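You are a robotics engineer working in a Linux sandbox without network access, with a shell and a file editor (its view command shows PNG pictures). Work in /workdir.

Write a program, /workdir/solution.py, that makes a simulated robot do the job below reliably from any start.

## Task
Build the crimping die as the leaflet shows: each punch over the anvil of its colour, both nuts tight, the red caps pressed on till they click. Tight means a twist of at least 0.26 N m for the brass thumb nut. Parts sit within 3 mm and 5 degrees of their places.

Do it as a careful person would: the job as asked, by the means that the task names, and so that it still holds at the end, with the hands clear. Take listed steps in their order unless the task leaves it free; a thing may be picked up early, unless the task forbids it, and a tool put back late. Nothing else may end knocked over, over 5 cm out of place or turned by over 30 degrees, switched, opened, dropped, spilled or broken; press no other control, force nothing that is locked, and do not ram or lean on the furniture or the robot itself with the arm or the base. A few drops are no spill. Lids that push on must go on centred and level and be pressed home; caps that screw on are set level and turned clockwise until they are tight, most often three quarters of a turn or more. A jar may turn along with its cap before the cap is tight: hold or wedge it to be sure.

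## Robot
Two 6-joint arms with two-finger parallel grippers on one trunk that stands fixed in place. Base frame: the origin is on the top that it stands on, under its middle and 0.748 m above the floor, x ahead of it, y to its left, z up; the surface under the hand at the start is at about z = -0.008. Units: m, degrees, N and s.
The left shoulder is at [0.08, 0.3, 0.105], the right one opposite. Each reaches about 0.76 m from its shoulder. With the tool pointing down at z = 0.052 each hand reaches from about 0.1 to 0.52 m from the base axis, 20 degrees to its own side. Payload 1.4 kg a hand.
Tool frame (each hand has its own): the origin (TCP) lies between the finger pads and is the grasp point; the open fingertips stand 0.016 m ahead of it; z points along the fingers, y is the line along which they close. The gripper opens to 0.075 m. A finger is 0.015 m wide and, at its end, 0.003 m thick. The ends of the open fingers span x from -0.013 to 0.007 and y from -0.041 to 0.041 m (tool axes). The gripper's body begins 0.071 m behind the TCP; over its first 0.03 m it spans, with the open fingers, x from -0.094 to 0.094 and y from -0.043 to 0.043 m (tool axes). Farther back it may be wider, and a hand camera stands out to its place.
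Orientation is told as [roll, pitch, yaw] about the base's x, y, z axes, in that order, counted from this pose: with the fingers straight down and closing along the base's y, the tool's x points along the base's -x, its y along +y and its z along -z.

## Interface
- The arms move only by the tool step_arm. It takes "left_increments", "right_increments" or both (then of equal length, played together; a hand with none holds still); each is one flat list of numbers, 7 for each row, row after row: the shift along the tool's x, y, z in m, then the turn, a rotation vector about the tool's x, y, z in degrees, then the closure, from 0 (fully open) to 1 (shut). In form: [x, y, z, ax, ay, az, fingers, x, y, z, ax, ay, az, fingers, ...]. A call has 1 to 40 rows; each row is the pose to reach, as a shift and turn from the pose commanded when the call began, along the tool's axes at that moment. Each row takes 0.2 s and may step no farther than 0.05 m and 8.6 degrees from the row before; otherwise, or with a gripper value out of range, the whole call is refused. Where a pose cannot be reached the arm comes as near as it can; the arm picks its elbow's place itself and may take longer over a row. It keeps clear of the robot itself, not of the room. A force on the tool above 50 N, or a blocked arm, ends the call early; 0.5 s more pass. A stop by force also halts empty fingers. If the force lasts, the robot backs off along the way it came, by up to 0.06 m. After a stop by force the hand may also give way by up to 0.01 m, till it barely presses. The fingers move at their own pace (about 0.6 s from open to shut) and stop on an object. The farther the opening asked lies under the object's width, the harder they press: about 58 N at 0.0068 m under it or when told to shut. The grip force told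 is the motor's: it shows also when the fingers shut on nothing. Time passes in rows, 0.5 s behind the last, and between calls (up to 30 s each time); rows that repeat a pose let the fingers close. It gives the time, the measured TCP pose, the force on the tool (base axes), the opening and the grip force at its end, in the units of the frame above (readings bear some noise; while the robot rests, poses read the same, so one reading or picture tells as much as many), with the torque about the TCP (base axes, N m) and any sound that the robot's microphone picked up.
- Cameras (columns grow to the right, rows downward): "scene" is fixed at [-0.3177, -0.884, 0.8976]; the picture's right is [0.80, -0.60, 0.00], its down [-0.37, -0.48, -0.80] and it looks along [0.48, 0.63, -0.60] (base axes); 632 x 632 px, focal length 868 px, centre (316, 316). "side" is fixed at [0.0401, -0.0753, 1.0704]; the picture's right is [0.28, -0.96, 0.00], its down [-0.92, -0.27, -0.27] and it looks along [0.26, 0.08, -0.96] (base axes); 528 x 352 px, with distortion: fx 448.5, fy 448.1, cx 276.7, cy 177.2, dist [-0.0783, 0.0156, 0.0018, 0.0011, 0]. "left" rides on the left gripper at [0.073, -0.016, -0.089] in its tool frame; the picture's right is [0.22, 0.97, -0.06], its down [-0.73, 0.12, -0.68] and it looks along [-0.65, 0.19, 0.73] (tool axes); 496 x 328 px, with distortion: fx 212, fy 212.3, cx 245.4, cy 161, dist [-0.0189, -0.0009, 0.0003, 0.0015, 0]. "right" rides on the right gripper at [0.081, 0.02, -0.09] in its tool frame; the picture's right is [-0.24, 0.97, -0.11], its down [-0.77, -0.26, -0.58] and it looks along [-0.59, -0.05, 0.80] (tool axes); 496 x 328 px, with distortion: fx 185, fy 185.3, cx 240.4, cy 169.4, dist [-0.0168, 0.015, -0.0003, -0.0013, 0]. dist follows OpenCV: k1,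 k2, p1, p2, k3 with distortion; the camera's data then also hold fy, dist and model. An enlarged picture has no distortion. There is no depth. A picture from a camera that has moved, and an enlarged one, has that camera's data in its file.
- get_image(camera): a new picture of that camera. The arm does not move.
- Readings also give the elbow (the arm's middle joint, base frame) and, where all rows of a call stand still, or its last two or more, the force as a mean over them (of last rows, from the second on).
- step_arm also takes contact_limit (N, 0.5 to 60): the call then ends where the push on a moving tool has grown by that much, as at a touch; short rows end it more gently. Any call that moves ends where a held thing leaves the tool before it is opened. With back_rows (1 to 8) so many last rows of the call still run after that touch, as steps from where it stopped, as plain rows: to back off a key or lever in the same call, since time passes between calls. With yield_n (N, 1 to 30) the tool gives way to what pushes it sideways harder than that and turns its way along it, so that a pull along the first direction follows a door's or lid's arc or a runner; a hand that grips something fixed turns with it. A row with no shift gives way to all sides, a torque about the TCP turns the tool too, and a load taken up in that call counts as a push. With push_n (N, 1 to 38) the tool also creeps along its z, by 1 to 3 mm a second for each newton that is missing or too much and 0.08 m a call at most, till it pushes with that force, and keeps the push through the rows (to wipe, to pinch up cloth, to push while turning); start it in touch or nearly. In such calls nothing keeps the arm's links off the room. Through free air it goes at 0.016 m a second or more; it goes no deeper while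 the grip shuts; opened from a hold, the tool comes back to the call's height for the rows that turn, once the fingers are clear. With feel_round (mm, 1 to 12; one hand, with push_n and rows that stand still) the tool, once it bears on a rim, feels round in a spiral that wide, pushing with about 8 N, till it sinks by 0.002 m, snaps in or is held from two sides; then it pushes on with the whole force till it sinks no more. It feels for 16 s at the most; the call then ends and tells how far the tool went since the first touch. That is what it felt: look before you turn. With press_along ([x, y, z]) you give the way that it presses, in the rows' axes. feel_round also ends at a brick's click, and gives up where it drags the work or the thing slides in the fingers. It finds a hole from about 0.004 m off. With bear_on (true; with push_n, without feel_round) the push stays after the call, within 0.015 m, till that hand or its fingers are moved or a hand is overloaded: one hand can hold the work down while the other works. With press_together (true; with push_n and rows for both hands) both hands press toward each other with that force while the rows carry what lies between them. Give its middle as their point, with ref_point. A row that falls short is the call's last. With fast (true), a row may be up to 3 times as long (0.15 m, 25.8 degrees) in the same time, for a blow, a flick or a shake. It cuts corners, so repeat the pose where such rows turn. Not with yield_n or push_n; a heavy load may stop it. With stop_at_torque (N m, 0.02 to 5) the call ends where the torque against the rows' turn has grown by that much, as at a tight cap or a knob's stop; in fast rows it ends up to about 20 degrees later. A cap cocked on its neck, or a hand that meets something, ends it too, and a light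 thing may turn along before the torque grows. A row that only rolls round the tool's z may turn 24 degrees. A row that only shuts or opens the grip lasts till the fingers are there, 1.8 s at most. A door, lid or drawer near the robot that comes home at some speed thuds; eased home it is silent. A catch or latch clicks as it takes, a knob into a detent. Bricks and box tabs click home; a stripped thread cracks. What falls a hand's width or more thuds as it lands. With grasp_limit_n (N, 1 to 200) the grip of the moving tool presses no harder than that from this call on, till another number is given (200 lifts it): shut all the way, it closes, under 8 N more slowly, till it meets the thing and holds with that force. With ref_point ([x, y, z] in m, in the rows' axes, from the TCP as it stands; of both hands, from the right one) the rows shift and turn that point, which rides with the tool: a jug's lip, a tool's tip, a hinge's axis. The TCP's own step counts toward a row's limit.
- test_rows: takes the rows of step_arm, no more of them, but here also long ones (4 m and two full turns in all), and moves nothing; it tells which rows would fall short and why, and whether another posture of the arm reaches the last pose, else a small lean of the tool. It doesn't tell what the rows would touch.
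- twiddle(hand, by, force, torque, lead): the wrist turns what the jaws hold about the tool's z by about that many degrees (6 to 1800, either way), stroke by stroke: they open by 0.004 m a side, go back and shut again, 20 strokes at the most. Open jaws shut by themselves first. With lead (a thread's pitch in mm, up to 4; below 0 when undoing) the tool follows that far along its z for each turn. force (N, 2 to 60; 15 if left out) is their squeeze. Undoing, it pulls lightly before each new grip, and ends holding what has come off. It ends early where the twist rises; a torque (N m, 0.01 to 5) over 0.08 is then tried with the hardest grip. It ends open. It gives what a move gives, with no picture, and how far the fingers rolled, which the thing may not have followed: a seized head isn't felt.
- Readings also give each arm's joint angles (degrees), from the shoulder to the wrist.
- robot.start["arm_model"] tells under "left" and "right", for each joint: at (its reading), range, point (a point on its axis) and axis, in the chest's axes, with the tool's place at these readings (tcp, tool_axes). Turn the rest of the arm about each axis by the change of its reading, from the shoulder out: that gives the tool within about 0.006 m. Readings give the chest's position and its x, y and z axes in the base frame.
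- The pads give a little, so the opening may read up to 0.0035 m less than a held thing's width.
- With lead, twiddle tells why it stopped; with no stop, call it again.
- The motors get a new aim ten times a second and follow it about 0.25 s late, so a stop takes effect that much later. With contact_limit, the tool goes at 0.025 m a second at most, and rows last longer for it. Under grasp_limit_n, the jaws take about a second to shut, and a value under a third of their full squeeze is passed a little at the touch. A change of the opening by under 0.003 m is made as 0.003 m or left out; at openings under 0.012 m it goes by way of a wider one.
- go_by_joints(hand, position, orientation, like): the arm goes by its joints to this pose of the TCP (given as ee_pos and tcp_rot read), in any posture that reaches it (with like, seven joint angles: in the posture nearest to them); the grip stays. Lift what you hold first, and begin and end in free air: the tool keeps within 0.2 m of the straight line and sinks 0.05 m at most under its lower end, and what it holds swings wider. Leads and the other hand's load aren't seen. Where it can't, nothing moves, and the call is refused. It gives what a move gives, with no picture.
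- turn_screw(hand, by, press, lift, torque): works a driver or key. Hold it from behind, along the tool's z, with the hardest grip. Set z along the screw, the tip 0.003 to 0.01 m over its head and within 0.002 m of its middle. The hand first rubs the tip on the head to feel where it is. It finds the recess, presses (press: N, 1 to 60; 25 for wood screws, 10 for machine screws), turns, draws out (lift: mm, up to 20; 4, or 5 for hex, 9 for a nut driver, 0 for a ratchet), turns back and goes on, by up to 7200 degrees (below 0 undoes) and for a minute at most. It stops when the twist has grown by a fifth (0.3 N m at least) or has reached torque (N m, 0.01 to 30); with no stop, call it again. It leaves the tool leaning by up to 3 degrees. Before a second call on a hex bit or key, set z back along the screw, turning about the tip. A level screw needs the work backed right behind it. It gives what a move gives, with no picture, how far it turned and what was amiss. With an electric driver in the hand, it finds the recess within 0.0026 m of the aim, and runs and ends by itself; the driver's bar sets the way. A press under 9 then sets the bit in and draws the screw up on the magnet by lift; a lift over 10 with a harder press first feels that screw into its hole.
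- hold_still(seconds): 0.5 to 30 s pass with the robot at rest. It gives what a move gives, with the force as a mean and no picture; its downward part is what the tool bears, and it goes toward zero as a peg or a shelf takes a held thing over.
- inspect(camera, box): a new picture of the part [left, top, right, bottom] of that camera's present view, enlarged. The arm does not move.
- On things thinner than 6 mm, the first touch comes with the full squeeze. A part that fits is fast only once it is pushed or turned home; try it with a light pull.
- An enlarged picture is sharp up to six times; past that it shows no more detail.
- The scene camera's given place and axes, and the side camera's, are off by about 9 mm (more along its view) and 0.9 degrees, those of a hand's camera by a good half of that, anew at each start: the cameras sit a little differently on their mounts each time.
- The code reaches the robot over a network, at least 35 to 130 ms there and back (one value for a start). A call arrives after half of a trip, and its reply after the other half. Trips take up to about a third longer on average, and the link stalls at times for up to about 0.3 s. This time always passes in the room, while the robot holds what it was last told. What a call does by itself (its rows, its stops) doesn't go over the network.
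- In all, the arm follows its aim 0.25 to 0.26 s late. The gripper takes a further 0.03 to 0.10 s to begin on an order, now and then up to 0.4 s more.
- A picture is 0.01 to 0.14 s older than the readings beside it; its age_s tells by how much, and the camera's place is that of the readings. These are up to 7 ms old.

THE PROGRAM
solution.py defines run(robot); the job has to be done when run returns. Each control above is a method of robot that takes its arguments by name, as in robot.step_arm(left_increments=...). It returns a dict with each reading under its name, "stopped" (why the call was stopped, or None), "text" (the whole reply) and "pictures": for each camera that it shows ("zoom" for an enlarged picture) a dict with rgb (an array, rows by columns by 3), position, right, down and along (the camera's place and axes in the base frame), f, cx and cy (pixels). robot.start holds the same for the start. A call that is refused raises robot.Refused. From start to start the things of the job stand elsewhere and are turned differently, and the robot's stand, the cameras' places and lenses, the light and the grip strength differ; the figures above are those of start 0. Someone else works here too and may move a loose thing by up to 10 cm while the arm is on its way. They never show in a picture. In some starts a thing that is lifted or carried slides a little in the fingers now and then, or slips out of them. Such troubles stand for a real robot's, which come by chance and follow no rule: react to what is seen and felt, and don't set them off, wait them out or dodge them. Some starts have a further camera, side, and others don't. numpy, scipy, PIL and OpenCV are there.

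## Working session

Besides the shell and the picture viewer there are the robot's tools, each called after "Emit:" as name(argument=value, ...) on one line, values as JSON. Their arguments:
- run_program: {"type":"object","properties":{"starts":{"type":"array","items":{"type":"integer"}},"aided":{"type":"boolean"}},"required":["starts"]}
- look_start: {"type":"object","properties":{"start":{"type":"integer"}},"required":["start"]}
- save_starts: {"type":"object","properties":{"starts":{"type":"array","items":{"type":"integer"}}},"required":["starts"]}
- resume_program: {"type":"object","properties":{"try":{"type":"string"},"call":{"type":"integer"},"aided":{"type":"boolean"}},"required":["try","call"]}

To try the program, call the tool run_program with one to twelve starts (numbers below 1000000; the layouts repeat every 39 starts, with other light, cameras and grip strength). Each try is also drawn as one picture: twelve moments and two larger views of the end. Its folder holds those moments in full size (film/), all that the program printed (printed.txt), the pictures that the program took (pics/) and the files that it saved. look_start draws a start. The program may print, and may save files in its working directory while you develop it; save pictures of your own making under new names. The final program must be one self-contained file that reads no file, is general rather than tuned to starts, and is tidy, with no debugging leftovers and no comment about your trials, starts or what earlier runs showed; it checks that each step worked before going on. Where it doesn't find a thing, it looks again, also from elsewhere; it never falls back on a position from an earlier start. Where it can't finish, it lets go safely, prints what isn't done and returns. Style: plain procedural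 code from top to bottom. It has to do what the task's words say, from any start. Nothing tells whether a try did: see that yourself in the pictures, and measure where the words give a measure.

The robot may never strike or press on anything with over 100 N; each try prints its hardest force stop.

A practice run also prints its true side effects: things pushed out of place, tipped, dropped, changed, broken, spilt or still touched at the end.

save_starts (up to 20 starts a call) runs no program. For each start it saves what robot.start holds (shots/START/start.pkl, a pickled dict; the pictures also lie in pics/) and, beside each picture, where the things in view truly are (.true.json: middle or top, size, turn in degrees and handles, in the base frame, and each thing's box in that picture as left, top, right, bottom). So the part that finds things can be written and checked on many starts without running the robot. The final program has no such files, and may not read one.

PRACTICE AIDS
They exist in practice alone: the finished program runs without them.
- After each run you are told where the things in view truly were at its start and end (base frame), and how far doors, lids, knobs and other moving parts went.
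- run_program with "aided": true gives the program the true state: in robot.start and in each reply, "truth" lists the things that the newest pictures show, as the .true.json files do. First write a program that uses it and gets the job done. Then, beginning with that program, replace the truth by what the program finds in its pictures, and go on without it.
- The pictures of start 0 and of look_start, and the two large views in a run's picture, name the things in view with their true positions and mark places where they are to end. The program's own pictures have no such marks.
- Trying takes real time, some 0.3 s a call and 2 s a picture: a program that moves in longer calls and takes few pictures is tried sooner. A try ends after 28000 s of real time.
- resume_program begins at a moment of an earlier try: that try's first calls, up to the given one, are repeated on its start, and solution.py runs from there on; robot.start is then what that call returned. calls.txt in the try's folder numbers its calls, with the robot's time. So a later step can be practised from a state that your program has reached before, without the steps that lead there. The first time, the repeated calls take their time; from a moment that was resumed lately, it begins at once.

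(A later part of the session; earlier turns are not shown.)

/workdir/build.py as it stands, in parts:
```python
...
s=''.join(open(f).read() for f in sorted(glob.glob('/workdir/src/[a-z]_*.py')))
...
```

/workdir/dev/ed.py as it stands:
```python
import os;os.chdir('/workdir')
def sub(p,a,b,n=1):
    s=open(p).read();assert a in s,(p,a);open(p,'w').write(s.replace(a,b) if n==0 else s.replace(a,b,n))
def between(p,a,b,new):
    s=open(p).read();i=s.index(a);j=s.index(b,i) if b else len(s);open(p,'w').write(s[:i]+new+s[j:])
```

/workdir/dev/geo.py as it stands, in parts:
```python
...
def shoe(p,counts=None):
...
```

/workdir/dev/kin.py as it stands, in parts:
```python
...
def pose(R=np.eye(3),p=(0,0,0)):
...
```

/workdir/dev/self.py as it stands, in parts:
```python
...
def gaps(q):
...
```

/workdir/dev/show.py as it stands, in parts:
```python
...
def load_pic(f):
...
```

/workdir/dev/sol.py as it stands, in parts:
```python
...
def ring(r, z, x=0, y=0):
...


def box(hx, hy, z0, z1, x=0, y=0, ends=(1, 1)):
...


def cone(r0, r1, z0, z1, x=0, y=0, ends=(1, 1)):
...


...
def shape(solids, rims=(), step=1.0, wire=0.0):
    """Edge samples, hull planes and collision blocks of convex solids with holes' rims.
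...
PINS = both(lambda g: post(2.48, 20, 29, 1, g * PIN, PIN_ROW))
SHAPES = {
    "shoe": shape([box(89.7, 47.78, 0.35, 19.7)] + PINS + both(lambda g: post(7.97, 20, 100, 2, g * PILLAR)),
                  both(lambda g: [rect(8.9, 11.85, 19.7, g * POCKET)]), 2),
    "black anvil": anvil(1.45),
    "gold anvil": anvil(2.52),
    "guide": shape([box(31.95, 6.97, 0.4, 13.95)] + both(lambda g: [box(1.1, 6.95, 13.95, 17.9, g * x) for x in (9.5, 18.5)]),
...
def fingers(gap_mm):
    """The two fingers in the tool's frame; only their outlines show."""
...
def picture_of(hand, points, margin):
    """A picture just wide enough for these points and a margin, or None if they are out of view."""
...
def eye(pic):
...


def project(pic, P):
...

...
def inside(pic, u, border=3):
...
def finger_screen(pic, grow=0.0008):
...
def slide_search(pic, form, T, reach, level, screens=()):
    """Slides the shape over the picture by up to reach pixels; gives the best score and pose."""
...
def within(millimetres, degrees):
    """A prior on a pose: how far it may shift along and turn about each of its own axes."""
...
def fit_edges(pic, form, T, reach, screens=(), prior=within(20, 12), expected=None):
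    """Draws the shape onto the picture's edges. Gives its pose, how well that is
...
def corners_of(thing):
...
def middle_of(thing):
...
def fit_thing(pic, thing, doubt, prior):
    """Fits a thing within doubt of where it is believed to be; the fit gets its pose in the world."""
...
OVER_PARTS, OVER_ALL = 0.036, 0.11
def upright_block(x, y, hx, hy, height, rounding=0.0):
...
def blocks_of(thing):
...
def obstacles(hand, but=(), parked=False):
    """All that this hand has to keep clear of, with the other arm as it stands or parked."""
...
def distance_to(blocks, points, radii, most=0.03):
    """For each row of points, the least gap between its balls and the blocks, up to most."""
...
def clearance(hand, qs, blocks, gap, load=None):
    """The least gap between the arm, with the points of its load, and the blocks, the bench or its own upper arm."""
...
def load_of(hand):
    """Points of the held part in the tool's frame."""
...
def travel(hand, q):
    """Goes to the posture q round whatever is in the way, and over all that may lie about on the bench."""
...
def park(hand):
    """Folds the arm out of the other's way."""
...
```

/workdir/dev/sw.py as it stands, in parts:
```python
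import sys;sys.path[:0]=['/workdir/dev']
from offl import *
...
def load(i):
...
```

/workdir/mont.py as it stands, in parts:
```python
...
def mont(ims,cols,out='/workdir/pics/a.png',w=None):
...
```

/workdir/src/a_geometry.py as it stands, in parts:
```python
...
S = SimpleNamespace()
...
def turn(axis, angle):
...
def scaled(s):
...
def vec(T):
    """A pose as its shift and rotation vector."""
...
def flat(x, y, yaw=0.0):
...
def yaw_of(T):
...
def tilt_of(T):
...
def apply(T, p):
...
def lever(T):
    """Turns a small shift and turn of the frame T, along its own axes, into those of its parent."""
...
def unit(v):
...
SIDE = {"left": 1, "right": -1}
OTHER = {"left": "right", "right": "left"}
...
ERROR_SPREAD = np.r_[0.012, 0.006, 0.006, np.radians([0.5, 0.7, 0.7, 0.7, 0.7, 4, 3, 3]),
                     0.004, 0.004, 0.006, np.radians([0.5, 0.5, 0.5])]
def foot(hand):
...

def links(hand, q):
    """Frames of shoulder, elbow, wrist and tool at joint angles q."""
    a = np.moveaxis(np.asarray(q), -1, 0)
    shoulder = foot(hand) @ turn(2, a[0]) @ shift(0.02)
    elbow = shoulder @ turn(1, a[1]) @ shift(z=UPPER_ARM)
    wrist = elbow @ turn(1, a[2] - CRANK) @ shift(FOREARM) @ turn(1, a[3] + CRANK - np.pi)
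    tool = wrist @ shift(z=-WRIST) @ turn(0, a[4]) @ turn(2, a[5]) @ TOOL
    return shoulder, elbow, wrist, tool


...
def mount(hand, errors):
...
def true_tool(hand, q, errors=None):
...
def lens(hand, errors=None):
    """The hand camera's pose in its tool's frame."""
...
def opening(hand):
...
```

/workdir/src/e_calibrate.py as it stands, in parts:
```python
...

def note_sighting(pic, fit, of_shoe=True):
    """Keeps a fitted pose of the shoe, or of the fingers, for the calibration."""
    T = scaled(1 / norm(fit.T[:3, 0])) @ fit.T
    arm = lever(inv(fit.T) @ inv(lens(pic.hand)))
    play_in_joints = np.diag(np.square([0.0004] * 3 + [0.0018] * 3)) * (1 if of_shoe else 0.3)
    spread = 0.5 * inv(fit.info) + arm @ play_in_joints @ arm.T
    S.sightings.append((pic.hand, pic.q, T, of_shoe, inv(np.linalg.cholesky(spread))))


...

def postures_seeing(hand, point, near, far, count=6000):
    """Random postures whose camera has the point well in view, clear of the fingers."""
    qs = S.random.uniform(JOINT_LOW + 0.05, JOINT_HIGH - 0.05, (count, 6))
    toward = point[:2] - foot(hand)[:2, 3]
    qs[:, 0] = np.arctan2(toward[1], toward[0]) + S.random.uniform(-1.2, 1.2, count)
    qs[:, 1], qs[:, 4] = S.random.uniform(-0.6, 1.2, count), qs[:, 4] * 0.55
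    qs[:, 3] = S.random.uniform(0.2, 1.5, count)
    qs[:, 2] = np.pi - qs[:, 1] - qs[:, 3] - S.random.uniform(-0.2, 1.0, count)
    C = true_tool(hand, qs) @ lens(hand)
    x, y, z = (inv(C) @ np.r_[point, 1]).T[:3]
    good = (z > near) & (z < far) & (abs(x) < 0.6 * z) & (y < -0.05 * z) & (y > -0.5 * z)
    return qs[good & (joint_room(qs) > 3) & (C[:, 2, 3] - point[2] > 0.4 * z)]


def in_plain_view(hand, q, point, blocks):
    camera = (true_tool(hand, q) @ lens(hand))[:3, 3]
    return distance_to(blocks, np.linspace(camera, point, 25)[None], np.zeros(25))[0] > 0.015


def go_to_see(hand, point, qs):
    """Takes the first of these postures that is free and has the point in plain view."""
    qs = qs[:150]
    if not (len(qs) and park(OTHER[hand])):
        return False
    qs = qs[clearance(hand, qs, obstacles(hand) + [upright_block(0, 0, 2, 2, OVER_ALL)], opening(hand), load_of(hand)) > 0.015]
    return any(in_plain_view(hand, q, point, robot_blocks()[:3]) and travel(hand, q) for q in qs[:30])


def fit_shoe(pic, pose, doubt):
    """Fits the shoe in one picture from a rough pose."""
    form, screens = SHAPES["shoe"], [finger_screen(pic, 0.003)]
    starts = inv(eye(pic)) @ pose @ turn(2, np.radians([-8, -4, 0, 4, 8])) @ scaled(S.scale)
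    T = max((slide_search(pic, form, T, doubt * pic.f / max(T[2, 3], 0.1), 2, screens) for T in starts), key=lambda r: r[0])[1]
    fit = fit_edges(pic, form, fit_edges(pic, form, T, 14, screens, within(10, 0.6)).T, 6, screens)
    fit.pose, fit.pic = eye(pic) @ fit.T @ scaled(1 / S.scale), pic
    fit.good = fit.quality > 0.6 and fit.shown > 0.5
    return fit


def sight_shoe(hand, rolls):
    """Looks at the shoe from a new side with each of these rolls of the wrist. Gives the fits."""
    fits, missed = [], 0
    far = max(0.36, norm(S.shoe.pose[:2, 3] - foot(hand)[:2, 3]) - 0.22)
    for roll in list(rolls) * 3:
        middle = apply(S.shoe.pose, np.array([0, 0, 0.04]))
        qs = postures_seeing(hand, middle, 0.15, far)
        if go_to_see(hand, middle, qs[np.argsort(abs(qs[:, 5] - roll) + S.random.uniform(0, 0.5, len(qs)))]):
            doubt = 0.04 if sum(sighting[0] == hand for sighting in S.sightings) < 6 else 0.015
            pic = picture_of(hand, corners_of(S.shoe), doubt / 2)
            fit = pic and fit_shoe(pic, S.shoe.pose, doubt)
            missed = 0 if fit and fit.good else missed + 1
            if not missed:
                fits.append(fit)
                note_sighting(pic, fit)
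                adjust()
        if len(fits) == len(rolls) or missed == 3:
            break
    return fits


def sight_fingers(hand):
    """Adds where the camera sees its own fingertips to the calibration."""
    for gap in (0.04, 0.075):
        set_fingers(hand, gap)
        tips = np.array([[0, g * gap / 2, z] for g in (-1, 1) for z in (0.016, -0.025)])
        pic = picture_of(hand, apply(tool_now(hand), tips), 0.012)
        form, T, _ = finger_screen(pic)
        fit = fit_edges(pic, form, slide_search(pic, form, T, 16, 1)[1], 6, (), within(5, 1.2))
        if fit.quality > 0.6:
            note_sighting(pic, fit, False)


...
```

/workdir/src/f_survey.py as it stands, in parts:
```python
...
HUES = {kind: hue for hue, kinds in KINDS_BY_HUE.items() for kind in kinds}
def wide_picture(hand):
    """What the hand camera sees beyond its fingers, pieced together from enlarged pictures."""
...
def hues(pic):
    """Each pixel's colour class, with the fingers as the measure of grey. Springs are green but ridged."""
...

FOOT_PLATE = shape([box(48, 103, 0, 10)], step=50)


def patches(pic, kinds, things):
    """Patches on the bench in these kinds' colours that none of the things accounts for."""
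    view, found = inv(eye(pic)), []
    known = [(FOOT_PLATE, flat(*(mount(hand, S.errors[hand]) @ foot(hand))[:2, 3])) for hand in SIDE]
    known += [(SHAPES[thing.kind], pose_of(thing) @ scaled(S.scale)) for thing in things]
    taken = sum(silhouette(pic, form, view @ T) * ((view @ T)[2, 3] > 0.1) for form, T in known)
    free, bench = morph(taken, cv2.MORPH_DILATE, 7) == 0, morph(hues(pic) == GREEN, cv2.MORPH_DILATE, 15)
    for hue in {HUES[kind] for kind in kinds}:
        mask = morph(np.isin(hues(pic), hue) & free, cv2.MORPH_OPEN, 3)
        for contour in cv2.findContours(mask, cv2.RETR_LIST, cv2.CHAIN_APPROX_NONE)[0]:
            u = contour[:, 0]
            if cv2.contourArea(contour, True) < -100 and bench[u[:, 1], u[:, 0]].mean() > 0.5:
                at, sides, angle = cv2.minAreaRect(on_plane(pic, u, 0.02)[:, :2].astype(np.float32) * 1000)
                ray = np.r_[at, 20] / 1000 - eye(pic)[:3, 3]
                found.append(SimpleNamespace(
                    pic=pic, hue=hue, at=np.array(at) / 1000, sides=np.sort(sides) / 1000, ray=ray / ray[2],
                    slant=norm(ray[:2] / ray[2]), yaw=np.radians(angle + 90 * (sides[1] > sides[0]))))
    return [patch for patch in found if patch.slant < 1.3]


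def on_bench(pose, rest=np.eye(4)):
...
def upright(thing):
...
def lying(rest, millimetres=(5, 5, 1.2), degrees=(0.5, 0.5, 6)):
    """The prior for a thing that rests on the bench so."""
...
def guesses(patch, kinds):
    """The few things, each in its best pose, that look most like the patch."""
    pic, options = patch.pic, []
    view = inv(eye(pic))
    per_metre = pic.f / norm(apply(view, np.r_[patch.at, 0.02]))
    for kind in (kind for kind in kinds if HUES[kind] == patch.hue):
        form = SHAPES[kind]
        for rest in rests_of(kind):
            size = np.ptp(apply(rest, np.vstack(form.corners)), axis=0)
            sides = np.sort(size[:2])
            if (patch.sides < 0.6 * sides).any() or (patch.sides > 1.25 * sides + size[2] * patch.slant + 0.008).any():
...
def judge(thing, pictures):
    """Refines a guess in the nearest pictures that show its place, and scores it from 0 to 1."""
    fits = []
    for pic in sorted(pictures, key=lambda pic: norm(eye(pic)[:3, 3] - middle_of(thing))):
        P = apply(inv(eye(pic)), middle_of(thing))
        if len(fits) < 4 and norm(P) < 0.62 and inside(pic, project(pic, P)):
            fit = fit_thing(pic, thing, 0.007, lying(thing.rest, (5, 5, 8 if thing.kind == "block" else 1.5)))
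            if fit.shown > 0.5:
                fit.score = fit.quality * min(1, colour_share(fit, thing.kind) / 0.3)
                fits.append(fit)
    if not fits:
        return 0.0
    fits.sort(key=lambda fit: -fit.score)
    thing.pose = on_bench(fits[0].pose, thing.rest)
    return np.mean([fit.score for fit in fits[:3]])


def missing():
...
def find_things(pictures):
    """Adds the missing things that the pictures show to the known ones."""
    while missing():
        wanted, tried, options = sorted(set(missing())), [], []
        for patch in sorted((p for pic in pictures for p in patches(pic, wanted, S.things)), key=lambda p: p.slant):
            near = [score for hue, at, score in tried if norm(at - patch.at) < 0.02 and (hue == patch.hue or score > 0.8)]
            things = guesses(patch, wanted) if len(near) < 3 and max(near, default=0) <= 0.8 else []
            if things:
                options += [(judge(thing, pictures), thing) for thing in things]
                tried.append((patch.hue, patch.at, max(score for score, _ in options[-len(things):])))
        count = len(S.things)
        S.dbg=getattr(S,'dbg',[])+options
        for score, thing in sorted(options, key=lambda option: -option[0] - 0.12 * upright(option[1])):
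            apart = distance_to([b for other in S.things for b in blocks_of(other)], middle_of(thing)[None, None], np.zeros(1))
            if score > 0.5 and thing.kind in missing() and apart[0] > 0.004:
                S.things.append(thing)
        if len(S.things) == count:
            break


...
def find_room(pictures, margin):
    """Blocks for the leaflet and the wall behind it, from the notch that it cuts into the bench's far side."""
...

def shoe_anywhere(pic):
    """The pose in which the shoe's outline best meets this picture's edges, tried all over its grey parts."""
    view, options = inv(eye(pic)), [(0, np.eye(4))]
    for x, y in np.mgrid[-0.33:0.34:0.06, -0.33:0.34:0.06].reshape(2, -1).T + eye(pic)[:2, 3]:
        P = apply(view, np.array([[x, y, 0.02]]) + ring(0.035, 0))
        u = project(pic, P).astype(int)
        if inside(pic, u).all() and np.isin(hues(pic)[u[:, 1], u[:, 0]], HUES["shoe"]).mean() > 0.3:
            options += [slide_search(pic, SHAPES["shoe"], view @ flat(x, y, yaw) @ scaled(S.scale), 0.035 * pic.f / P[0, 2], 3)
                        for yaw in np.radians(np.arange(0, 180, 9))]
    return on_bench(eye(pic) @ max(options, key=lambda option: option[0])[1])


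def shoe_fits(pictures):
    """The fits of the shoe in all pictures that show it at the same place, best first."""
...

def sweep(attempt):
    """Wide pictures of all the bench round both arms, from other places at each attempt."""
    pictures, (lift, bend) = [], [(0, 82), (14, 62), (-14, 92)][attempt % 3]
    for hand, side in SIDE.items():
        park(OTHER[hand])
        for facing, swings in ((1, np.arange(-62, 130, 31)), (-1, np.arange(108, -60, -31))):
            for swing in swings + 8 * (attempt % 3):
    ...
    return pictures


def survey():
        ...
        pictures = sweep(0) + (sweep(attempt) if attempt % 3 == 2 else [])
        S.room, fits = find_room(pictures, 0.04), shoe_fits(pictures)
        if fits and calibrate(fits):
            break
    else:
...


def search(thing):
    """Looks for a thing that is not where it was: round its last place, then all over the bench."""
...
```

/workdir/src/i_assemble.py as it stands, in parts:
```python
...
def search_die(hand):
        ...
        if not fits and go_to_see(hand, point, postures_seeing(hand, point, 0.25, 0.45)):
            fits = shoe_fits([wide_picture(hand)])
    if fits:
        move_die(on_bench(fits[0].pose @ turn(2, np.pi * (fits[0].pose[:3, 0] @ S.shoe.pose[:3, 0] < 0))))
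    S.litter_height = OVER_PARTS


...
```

```bash
cd /workdir && cat runs/032_start0/printed.txt | tail -3; cat /sys/fs/cgroup/memory.events 2>/dev/null; /usr/bin/time -v python3 dev/det.py 3 2>&1 | grep -E "Maximum res" || python3 -c "
import resource,sys;sys.argv=['x','3'];exec(open('dev/det.py').read());print(resource.getrusage(0).ru_maxrss/1e3)"; grep -E "views|CAL" runs/032_start17/log.txt | head -9 | cut -c1-140; sed -n '/JOB cap/,$p' runs/032_start11/log.txt | cut -c1-130 | grep -v "fit#.*\(shoe\|held\)" | head -44; grep -h END runs/032*/log.txt
```

```text
3 9s miss [] err 3.6 [(0.64, 'spring'), (0.65, 'spring')] [(0.66, 'black punch', 0), (0.7, 'gold punch', 0)] 
587.776
203   views right [0.88, 0.96, 0.94, 0.91, 0.88]
215   views left [0.69, 0.68]
215 CAL 1 shoe(1,-467,10) 0.987 0 0
413   views right [0.89, 0.96, 0.85, 0.88, 0.91]
423   views left [0.61]
423 CAL 1 shoe(-1,-468,10) 0.986 0 0
810   views right [0.91, 0.96, 0.88, 0.89, 0.95]
822   views left [0.61]
822 CAL 4 shoe(0,-469,10) 0.985 0 0
851 JOB cap(371,-263,30) right cost 1.8 width 22.8 lean 14 [  6.  11. 117.  35.   1.  -6.]
853   fit#135 cap q 0.80 shown 1.00 [-0.13 -0.14  0.79 -0.16 -0.15 -0.93]
855   fit#136 cap q 0.84 shown 1.00 [ 0.16 -0.57  0.5  -0.2  -0.13 -0.51]
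862   width 0.0214 60.2
866    at [-0.04 -0.34 21.65] lag 2.0 [0.1, -0.6, 0.3] 0.0214
870    at [0.32 0.43 6.69] lag -2.8 [-2.3, -0.9, -1.0] 0.0214
871    at [ 0.72 -0.07 10.72] lag -2.5 [9.9, 5.4, 2.8] 0.0214
872    at [-0.95  1.09  3.9 ] lag -1.2 [8.4, 4.8, 2.6] 0.0214
873    at [-0.19  0.11  0.21] lag 9.7 [8.0, 4.5, 6.2] 0.0214
874    at [ 0.33  0.43 -1.33] lag 24.9 [-4.0, -2.0, 4.9] 0.0214
875   TEXT step_arm heard: snap
875    at [-0.07  0.54 -3.28] lag 37.0 [-3.2, -2.3, 9.7] 0.0214
876    at [-0.53  0.61 -1.03] lag 2.2 [-5.5, -3.1, -2.7] 0.0214
879   fit#143 cap q 0.88 shown 0.52 [-0.39  0.44 -0.07 -0.05 -0.27  1.33]
879 CHECKPOINT before cap
879 JOB cap(389,118,173) left cost 1.8 width 22.8 lean 0 [-29.  36.  84.  58.  -1.  -5.]
882   fit#144 cap q 0.86 shown 1.00 [-0.16 -1.25  0.47  0.17  0.01 -1.98]
884   fit#145 cap q 0.85 shown 1.00 [ 0.11 -0.26  0.65  0.17  0.04 -0.47]
891   width 0.0214 59.8
895    at [ 0.54  0.03 21.04] lag 1.4 [-0.9, 0.9, 0.6] 0.0214
899    at [0.33 0.71 9.56] lag -0.6 [2.7, -3.8, 1.4] 0.0214
900    at [0.03 0.35 9.62] lag -2.0 [0.6, -1.8, 0.5] 0.0214
901    at [ 0.39 -0.    1.4 ] lag -2.8 [2.2, -2.3, 0.3] 0.0214
902    at [ 1.24  0.19 -0.27] lag 11.3 [1.4, -1.1, 5.4] 0.0214
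903   TEXT step_arm heard: snap
903    at [ 2.09  0.07 -2.2 ] lag 23.5 [0.9, 0.5, 6.6] 0.0214
904    at [ 0.93  0.54 -0.44] lag 1.8 [0.7, 0.2, -0.4] 0.0214
907   fit#152 cap q 0.89 shown 0.83 [ 0.81  0.32 -0.24 -0.07  0.    1.15]
911 END 15 2784 87 1359
1262 END 15 2537 131 1560
911 END 15 2784 87 1359
1240 END 0 1322 111 991
943 END 15 2115 106 1297
863 END 15 2269 82 1244
```

View /workdir/runs/032_start9/film.png

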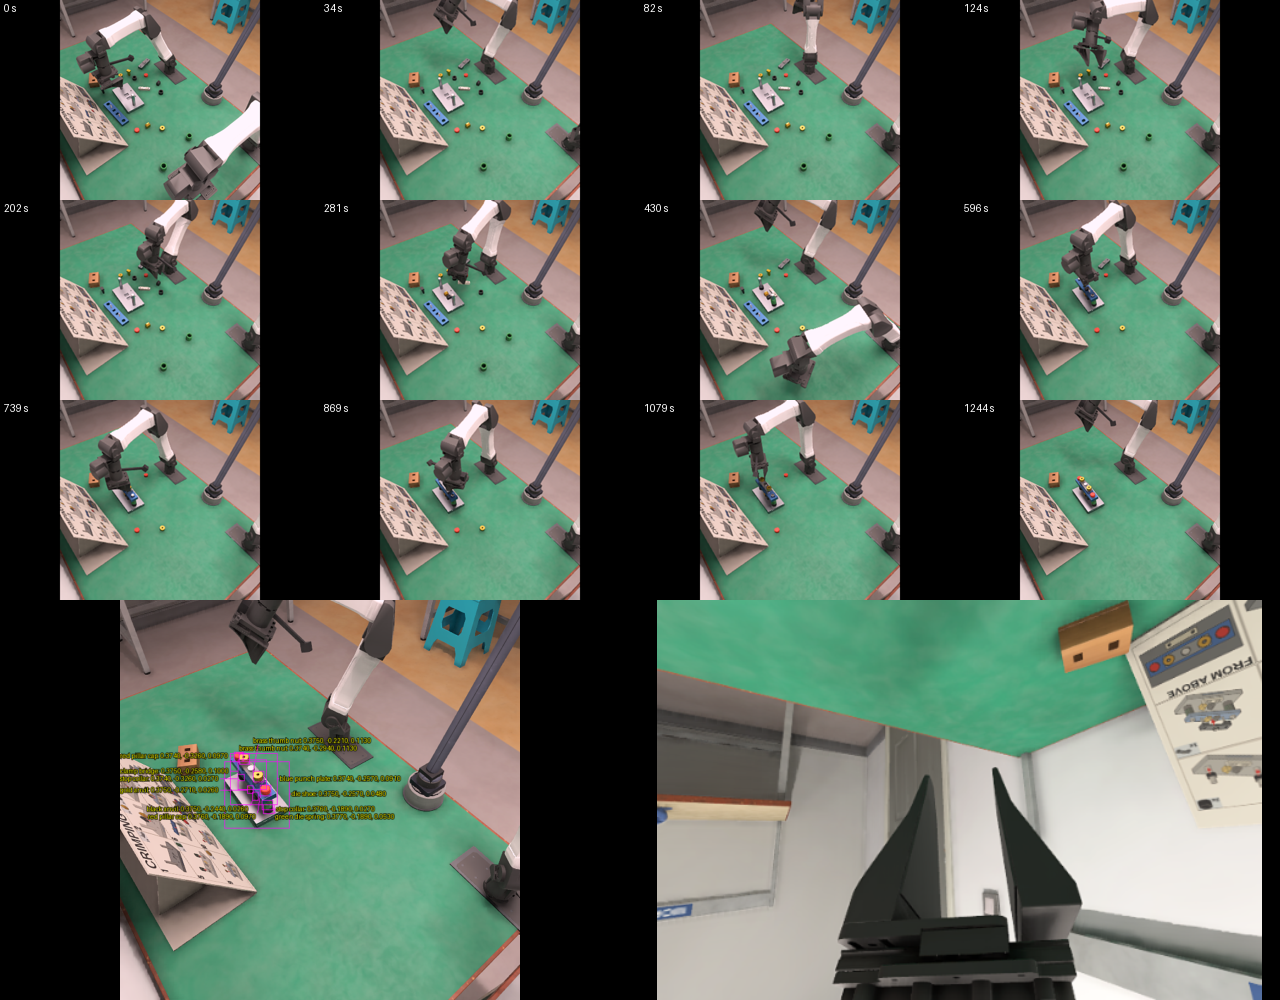

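```bash
cd /workdir
grep -h "held q" runs/03[12]*/log.txt | awk -F'[][]' '{split($2,a," "); if (a[1]^2+a[2]^2+a[3]^2>4 || a[4]^2+a[5]^2>16) print}' | head; cat > /tmp/e.py <<'E'
import sys;sys.path[:0]=['/workdir/dev']
from ed import *
p='src/e_calibrate.py'
between(p,'def note_sighting','def postures_seeing','''def note_sighting(pic, fit, mark):
    """Keeps a fitted pose for the calibration; mark numbers what was seen, -1 is the fingers."""
    T = scaled(1 / norm(fit.T[:3, 0])) @ fit.T
    arm = lever(inv(fit.T) @ inv(lens(pic.hand)))
    play_in_joints = np.diag(np.square([0.0004] * 3 + [0.0018] * 3)) * (1 if mark >= 0 else 0.3)
    spread = 0.5 * inv(fit.info) + arm @ play_in_joints @ arm.T
    S.sightings.append((pic.hand, pic.q, T, mark, inv(np.linalg.cholesky(spread))))


def adjust():
    """Fits the arms' errors, the parts' scale and the marks' places to all sightings. Gives how far each is off."""
    hands, qs, seen, mark, whiten = (np.array(column) for column in zip(*S.sightings))
    n, unseen = len(ERROR_SPREAD), inv(seen)

    def misses(x):
        expected = np.empty_like(seen)
        for k, hand in enumerate(SIDE):
            mine, errors = hands == hand, x[k * n:k * n + n]
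            T = inv(true_tool(hand, qs[mine], errors)) @ flat(*x[2 * n + 1:].reshape(-1, 3)[mark[mine]].T)
            T[mark[mine] < 0] = np.eye(4)
            expected[mine] = inv(lens(hand, errors)) @ T
        expected[mark >= 0, :3, 3] /= 1 + x[2 * n]
        return (whiten @ vec(unseen @ expected)[..., None])[..., 0]

    places = np.ravel([np.r_[thing.pose[:2, 3], yaw_of(thing.pose)] for thing in S.marks])
    x = np.r_[S.errors["left"], S.errors["right"], S.scale - 1, places]
    stiffness = np.r_[1 / np.r_[ERROR_SPREAD, ERROR_SPREAD, 0.05] ** 2, 0 * places]
    for tolerance in (300, 60, 20, 8, 4, 4):
        r = misses(x)
        J = np.array([(misses(x + nudge) - r).ravel() for nudge in 1e-6 * np.eye(len(x))]).T / 1e-6
        w = np.repeat(1 / (1 + (r ** 2).sum(1) / tolerance ** 2), 6)
        x = x - np.linalg.solve((J.T * w) @ J + np.diag(stiffness + 1), (J.T * w) @ r.ravel() + stiffness * x)
    S.errors, S.scale = {"left": x[:n], "right": x[n:2 * n]}, 1 + x[2 * n]
    for thing, place in zip(S.marks, x[2 * n + 1:].reshape(-1, 3)):
        thing.pose = flat(*place)
    return norm(misses(x), axis=1)


''')
between(p,'def in_plain_view','def sight_fingers','''def go_to_see(hand, point, qs):
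    """Takes the first of these postures that is free and has the point in plain view."""
    if not (len(qs) and park(OTHER[hand])):
        return False
    sight_lines = np.linspace((true_tool(hand, qs) @ lens(hand))[:, :3, 3], point, 20, axis=1)[:, :-4]
    qs = qs[np.argsort(distance_to(obstacles(hand, S.things), sight_lines, np.zeros(16)) < 0.01, kind="stable")][:150]
    blocks = obstacles(hand) + [upright_block(0, 0, 2, 2, OVER_ALL)]
    return any(travel(hand, q) for q in qs[clearance(hand, qs, blocks, opening(hand), load_of(hand)) > 0.015][:10])


def fit_mark(pic, kind, pose, doubt):
    """Fits a large part in one picture from a rough pose, whatever the arm's errors."""
    form, screens, pic = SHAPES[kind], [finger_screen(pic, 0.003)], SimpleNamespace(**{**vars(pic), "maps": {}})
    starts = inv(eye(pic)) @ pose @ turn(2, np.radians([-8, -4, 0, 4, 8])) @ scaled(S.scale)
    T = max((slide_search(pic, form, T, doubt * pic.f / max(T[2, 3], 0.1), 2, screens) for T in starts), key=lambda r: r[0])[1]
    fit = fit_edges(pic, form, fit_edges(pic, form, T, 14, screens, within(10, 0.6)).T, 6, screens)
    fit.pose, fit.pic, pic.maps = eye(pic) @ fit.T @ scaled(1 / S.scale), pic, {}
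    fit.good = fit.quality > 0.6 and fit.shown > 0.5
    return fit


def sight_mark(hand, rolls):
    """Looks at the newest mark from another side with each of these rolls of the wrist. Gives the fits."""
    mark, fits, missed = S.marks[-1], [], 0
    far = np.clip(norm(mark.pose[:2, 3] - foot(hand)[:2, 3]) - 0.22, 0.36, 0.45)
    for roll in list(rolls) * 3:
        qs = postures_seeing(hand, middle_of(mark), 0.15, far)
        if go_to_see(hand, middle_of(mark), qs[np.argsort(abs(qs[:, 5] - roll) + S.random.uniform(0, 0.5, len(qs)))]):
            doubt = 0.04 if len(fits) < 4 else 0.015
            pic = picture_of(hand, corners_of(mark), doubt / 2)
            fit = pic and fit_mark(pic, mark.kind, mark.pose, doubt)
            missed = 0 if fit and fit.good else missed + 1
            if not missed:
                fits.append(fit)
                note_sighting(pic, fit, len(S.marks) - 1)
                adjust()
        if len(fits) == len(rolls) or missed == 3:
            break
    return fits


''')
between(p,'            note_sighting(pic, fit, False)',None,'''            note_sighting(pic, fit, -1)


def same_way(pose, other):
    """The half turn, if any, that makes a pose face about as the other does."""
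    return turn(2, np.pi * (pose[:3, 0] @ other[:3, 0] < 0))


def face_pins(fits):
    """Turns the shoe round if its pins show better on its other side."""
    poses = [S.shoe.pose, S.shoe.pose @ turn(2, np.pi)]
    scores = np.zeros(2)
    for fit in fits:
        screens = [finger_screen(fit.pic)]
        scores += [slide_search(fit.pic, shape(PINS), fit.T @ same_way(fit.pose, pose), 1, 0, screens)[0] for pose in poses]
        fit.pic.maps = {}
    S.shoe.pose = poses[scores.argmax()]


def calibrate_on(mark, first_fits, near):
    """Adds many views of a mark by both hands, the near one first and last, to the calibration.
    Gives their fits, or None if they disagree, as when the mark is moved meanwhile."""
    if not first_fits:
        return None
    mark.pose = on_bench(first_fits[0].pose)
    S.marks.append(mark)
    for fit in first_fits:
        flip = same_way(fit.pose, mark.pose)
        note_sighting(fit.pic, SimpleNamespace(T=fit.T @ flip, info=lever(flip).T @ fit.info @ lever(flip)), len(S.marks) - 1)
    adjust()
    rolls = np.linspace(-1.9, 1.9, 9)
    first = sight_mark(near, rolls[::2])
    if len(first) < 4:
        return None
    between, last = sight_mark(OTHER[near], rolls), sight_mark(near, rolls[1::2])
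    fits = first + between + last
    return fits if len(last) >= 3 and (adjust()[-len(fits):] > 8).sum() < 3 else None


def calibrate(pictures):
    """Finds both arms' errors on the shoe; a hand that can't see it well takes the plate or the bridge."""
    S.marks, S.sightings = [], []
    fits = rough_fits(pictures, "shoe")
    near = fits and nearer_hand(fits[0].pose[:3, 3])
    fits = calibrate_on(S.shoe, fits, near)
    if not fits:
        return False
    if sum(fit.pic.hand != near for fit in fits) < 6:
        seen = {kind: rough_fits(pictures, kind) for kind in ("plate", "bridge")}
        kind = min(seen, key=lambda kind: norm((seen[kind][0].pose - foot(OTHER[near]))[:2, 3]) if seen[kind] else 9)
        if not calibrate_on(SimpleNamespace(kind=kind), seen[kind], OTHER[near]):
            return False
    for hand in SIDE:
        park(hand)
        sight_fingers(hand)
    adjust()
    face_pins(fits)
    return True
''')
sub('src/a_geometry.py','def links(','''def nearer_hand(point):
    return "left" if point[1] > 0 else "right"


def links(''')

p='src/f_survey.py'
sub(p,'FOOT_PLATE = shape([box(48, 103, 0, 10)], step=50)\n','''def crop(pic, point, radius):
    """The part of a picture round a point in its view."""
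    P = apply(inv(eye(pic)), point)
    half = radius * pic.f * norm(P) / P[2] ** 2
    low, high = (np.clip(project(pic, P) + g * half, 0, pic.size).astype(int) for g in (-1, 1))
    window = np.s_[low[1]:high[1], low[0]:high[0]]
    return SimpleNamespace(hand=pic.hand, q=pic.q, gap=pic.gap, rgb=pic.rgb[window], f=pic.f,
                           centre=pic.centre - low, size=high - low, maps={"hues": hues(pic)[window]})


ARM_FOOT = shape([box(48, 103, 0, 10), cone(40, 40, 10, 70)], step=50)
MAST_FOOT = shape([cone(61, 61, 0, 45)], step=50)
''')
sub(p,'known = [(FOOT_PLATE, flat(*(mount(hand, S.errors[hand]) @ foot(hand))[:2, 3])) for hand in SIDE]',
 'feet = np.array([(mount(hand, S.errors[hand]) @ foot(hand))[:2, 3] for hand in SIDE])\n    known = [(ARM_FOOT, flat(*at)) for at in feet] + [(MAST_FOOT, np.eye(4))]')
sub(p,'return [patch for patch in found if patch.slant < 1.3]','return [patch for patch in found if patch.slant < 1.3 and inside(pic, project(pic, apply(view, np.r_[patch.at, 0.02])))]')
sub(p,'pic, options = patch.pic, []','pic, options = crop(patch.pic, np.r_[patch.at, 0.02], patch.sides[1] / 2 + 0.03), []')
sub(p,'''            fit = fit_thing(pic, thing, 0.007, lying(thing.rest, (5, 5, 8 if thing.kind == "block" else 1.5)))''',
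'''            part = crop(pic, middle_of(thing), SHAPES[thing.kind].radius + 0.016)
            fit = fit_thing(part, thing, 0.007, lying(thing.rest, (5, 5, 8 if thing.kind == "block" else 1.5)))''')
between(p,'            apart = distance_to','        if len(S.things) == count','''            gaps = [distance_to(blocks_of(other), middle_of(thing)[None, None], np.zeros(1))[0] for other in S.things]
            apart = min(gaps) > 0.004 and min(gaps[count:], default=1) > 0.025
            if score > (0.5 if upright(thing) or thing.kind == "spring" else 0.6) and thing.kind in missing() and apart:
                S.things.append(thing)
''')
between(p,'def shoe_anywhere','def sweep','''def likeliest_pose(pic, kind):
    """The pose in which a large part's outline best meets the picture's edges, tried wherever its colour shows."""
    view, options = inv(eye(pic)), [(0, np.eye(4))]
    pic = crop(pic, apply(eye(pic), np.array([0, 0, 1.0])), 9)
    for x, y in np.mgrid[-0.33:0.34:0.06, -0.33:0.34:0.06].reshape(2, -1).T + eye(pic)[:2, 3]:
        P = apply(view, np.array([[x, y, 0.02]]) + ring(0.035, 0))
        u = project(pic, P).astype(int)
        if inside(pic, u).all() and np.isin(hues(pic)[u[:, 1], u[:, 0]], HUES[kind]).mean() > 0.2:
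            options += [slide_search(pic, SHAPES[kind], view @ flat(x, y, yaw) @ scaled(S.scale), 0.035 * pic.f / P[0, 2], 3)
                        for yaw in np.radians(np.arange(0, 180, 9))]
    return on_bench(eye(pic) @ max(options, key=lambda option: option[0])[1])


def rough_fits(pictures, kind):
    """The fits of a large part in all pictures that show it at the same place, best first."""
    sides = SHAPES[kind].size[1::-1]
    fits = [fit_mark(pic, kind, flat(*patch.at, patch.yaw), 0.025) for pic in pictures for patch in patches(pic, [kind], [])
            if (patch.sides > 0.7 * sides).all() and (patch.sides < 2 * sides).all()]
    if not any(fit.good and fit.quality > 0.75 for fit in fits):
        fits += [fit_mark(pic, kind, likeliest_pose(pic, kind), 0.015) for pic in pictures]
    fits = sorted((fit for fit in fits if fit.good), key=lambda fit: -fit.quality * fit.shown)
    return [fit for fit in fits if norm((fit.pose - fits[0].pose)[:2, 3]) < 0.07]


''')
sub(p,'''        S.room, fits = find_room(pictures, 0.04), shoe_fits(pictures)
        if fits and calibrate(fits):''','''        S.room = find_room(pictures, 0.04)
        if calibrate(pictures):''')
between(p,'def search(',None,'''def loose_things():
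    return [thing for thing in S.things[1:] if not any(thing is job.thing for job in S.steps)]


def search(thing):
    """Looks anew for a thing and its neighbours: round its last place, then all over the bench."""
    point, count = middle_of(thing) * [1, 1, 0], len(S.things)
    S.things = [other for other in S.things if other is not thing]
    S.litter_height, pictures, near = OVER_ALL, [], nearer_hand(point)
    for hand in (near, near, near, OTHER[near], near):
        qs = postures_seeing(hand, point, 0.2, 0.4)
        rays = unit((true_tool(hand, qs) @ lens(hand))[:, :3, 3] - point)
        if go_to_see(hand, point, qs[np.argsort(S.random.uniform(0, 0.4, len(qs)) - rays[:, 2])]):
            pictures.append(wide_picture(hand))
        if len(pictures) > 2:
            neighbours = [other for other in loose_things() if norm(middle_of(other) - point) < 0.12]
            gone = [other for other in neighbours if 0 < judge(SimpleNamespace(**vars(other)), pictures, other) < 0.45]
            S.things = [other for other in S.things if not any(other is one for one in gone)]
            find_things(pictures)
        if len(S.things) >= count:
            break
    for attempt in (0, 1):
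        if len(S.things) < count:
            find_things(sweep(attempt))
    S.litter_height = OVER_PARTS
''')
sub(p,"0 < judge(SimpleNamespace(**vars(other)), pictures, other) < 0.45","0 < judge(other, pictures) < 0.45")
sub(p,"    return np.mean([fit.score for fit in fits[:3]])","    return max(np.mean([fit.score for fit in fits[:3]]), 0.01)")
sub(p,"and scores it from 0 to 1.","and scores it up to 1; 0 if none does.")
p='src/i_assemble.py'
sub(p,'shoe_fits([wide_picture(hand)])','rough_fits([wide_picture(hand)], "shoe")')
sub(p,'fits[0].pose @ turn(2, np.pi * (fits[0].pose[:3, 0] @ S.shoe.pose[:3, 0] < 0))','fits[0].pose @ same_way(fits[0].pose, S.shoe.pose)')
E
python3 /tmp/e.py; python3 build.py; cat > dev/wide.py <<'E'
import sys,time,resource;sys.path[:0]=['/workdir/dev']
from sw import *
def loadw(run,n=None):
    f=f'/workdir/runs/{run}/wide_{n}.pkl' if n else min(glob.glob(f'/workdir/runs/{run}/wide_*.pkl'),key=lambda s:int(s.split('_')[-1][:-4]))
    d=pickle.load(open(f,'rb'));S.__dict__.update(d['S']);return [load_pic(dict(pic=p)) for p in d['pics']]
def text(t): return '%s(%d,%d%s)%.2f'%(t.kind,*middle_of(t)[:2]*1000,'' if upright(t) else ' tilt %d'%np.degrees(tilt_of(t.rest)),max([s for s,u in S.dbg if u is t],default=0))
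PAL=np.array([(0,120,0),(128,128,128),(255,255,255),(0,220,220),(0,0,255),(255,0,0),(0,255,100),(0,0,0)],np.uint8)
def views(pics,x,y,r=.05,z=.01):
    ims=[]
    for p in pics:
        P=apply(inv(eye(p)),np.array([x,y,z]))
        if inside(p,project(p,P)) and norm(P)<.62:
            c=crop(p,np.array([x,y,z]),r);k=200/max(c.size);ims.append(np.vstack([cv2.resize(a,None,fx=k,fy=k) for a in (c.rgb[...,::-1],PAL[hues(c)])]))
    mont(ims[:7],min(7,len(ims)))
if __name__=='__main__':
    for a in sys.argv[1:]:
        pics=loadw(*a.split(':'));n=len(S.things);t0=time.time();S.dbg=[];find_things(pics)
        print(a,'%.0fs %dMB'%(time.time()-t0,resource.getrusage(0).ru_maxrss/1e3),missing(),[text(t) for t in S.things[n:] if t.kind!='block' and (n>1 or not upright(t) or float(text(t)[-4:])<.7)])
E
python3 dev/wide.py 032_start1 032_start2 032_start9 031_start7:273; python3 -c "
import sys;sys.path[:0]=['dev']
from wide import *
views(loadw('032_start1'),.045,-.1)"
```

```text
466   fit#60 spring held q 0.50 shown 0.76 [ 0.36  0.06 -2.46  0.35 -1.03 -0.02]
501   fit#72 plate held q 0.71 shown 0.88 [-0.39  0.03 -2.01  0.06  0.79  0.36]
398   fit#49 spring held q 0.51 shown 0.84 [-2.86 -0.08 -2.13  0.01  0.51  0.01]
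399   fit#50 spring held q 0.79 shown 0.78 [ 0.    0.16 -7.34  0.01 -0.6   0.  ]
546   fit#84 black punch held q 0.67 shown 0.62 [ 1.98 -0.05 -1.88 -0.37  0.45  0.15]
414   fit#56 spring held q 0.56 shown 0.75 [ 0.65 -0.02 -1.9  -0.48 -0.76 -0.01]
433   fit#60 spring held q 0.73 shown 0.75 [ 0.73  0.15 -3.23  0.86  2.6  -0.03]
437   fit#62 spring held q 0.80 shown 0.72 [-0.92 -0.3   2.67 -0.24 -2.27 -0.07]
032_start1 12s 207MB [] ['spring(278,357)0.58']
032_start2 13s 254MB [] []
032_start9 11s 258MB [] []
031_start7:273 0s 258MB [] ['black anvil(104,40 tilt 89)0.81']
```

View /workdir/pics/a.png

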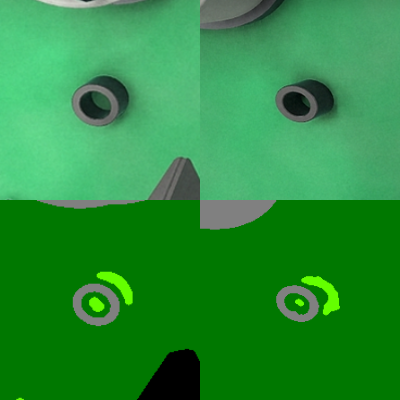

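```bash
cd /workdir; ls; wc -l src/*.py dev/*.py
```

```text
build.py
dev
mont.py
pics
runs
shots
solution.py
src
start0
tl.py
   204 src/a_geometry.py
   127 src/b_shapes.py
   227 src/c_vision.py
   251 src/d_motion.py
   164 src/e_calibrate.py
   307 src/f_survey.py
    93 src/g_plan.py
    85 src/h_handle.py
   276 src/i_assemble.py
    79 src/j_run.py
    44 dev/ba.py
    52 dev/cal.py
    21 dev/cover.py
    20 dev/det.py
     5 dev/ed.py
    27 dev/geo.py
    76 dev/harness.py
    45 dev/kin.py
    15 dev/leaf.py
    25 dev/m_asm.py
    18 dev/m_asm2.py
    26 dev/m_cap.py
    20 dev/m_fric.py
    53 dev/m_full.py
    14 dev/m_nut.py
    15 dev/m_self.py
    14 dev/m_sweep.py
    20 dev/m_views.py
    38 dev/mot.py
    24 dev/offl.py
     4 dev/pecks.py
    10 dev/qs.py
    22 dev/self.py
    36 dev/self2.py
    18 dev/show.py
  1813 dev/sol.py
    13 dev/sw.py
    17 dev/t1.py
    24 dev/t10.py
     8 dev/t11.py
    20 dev/t2.py
    26 dev/t3.py
    23 dev/t4.py
    19 dev/t5.py
    15 dev/t6.py
    27 dev/t7.py
    34 dev/t8.py
    15 dev/t9.py
   110 dev/vis.py
    18 dev/wide.py
  4657 total
```

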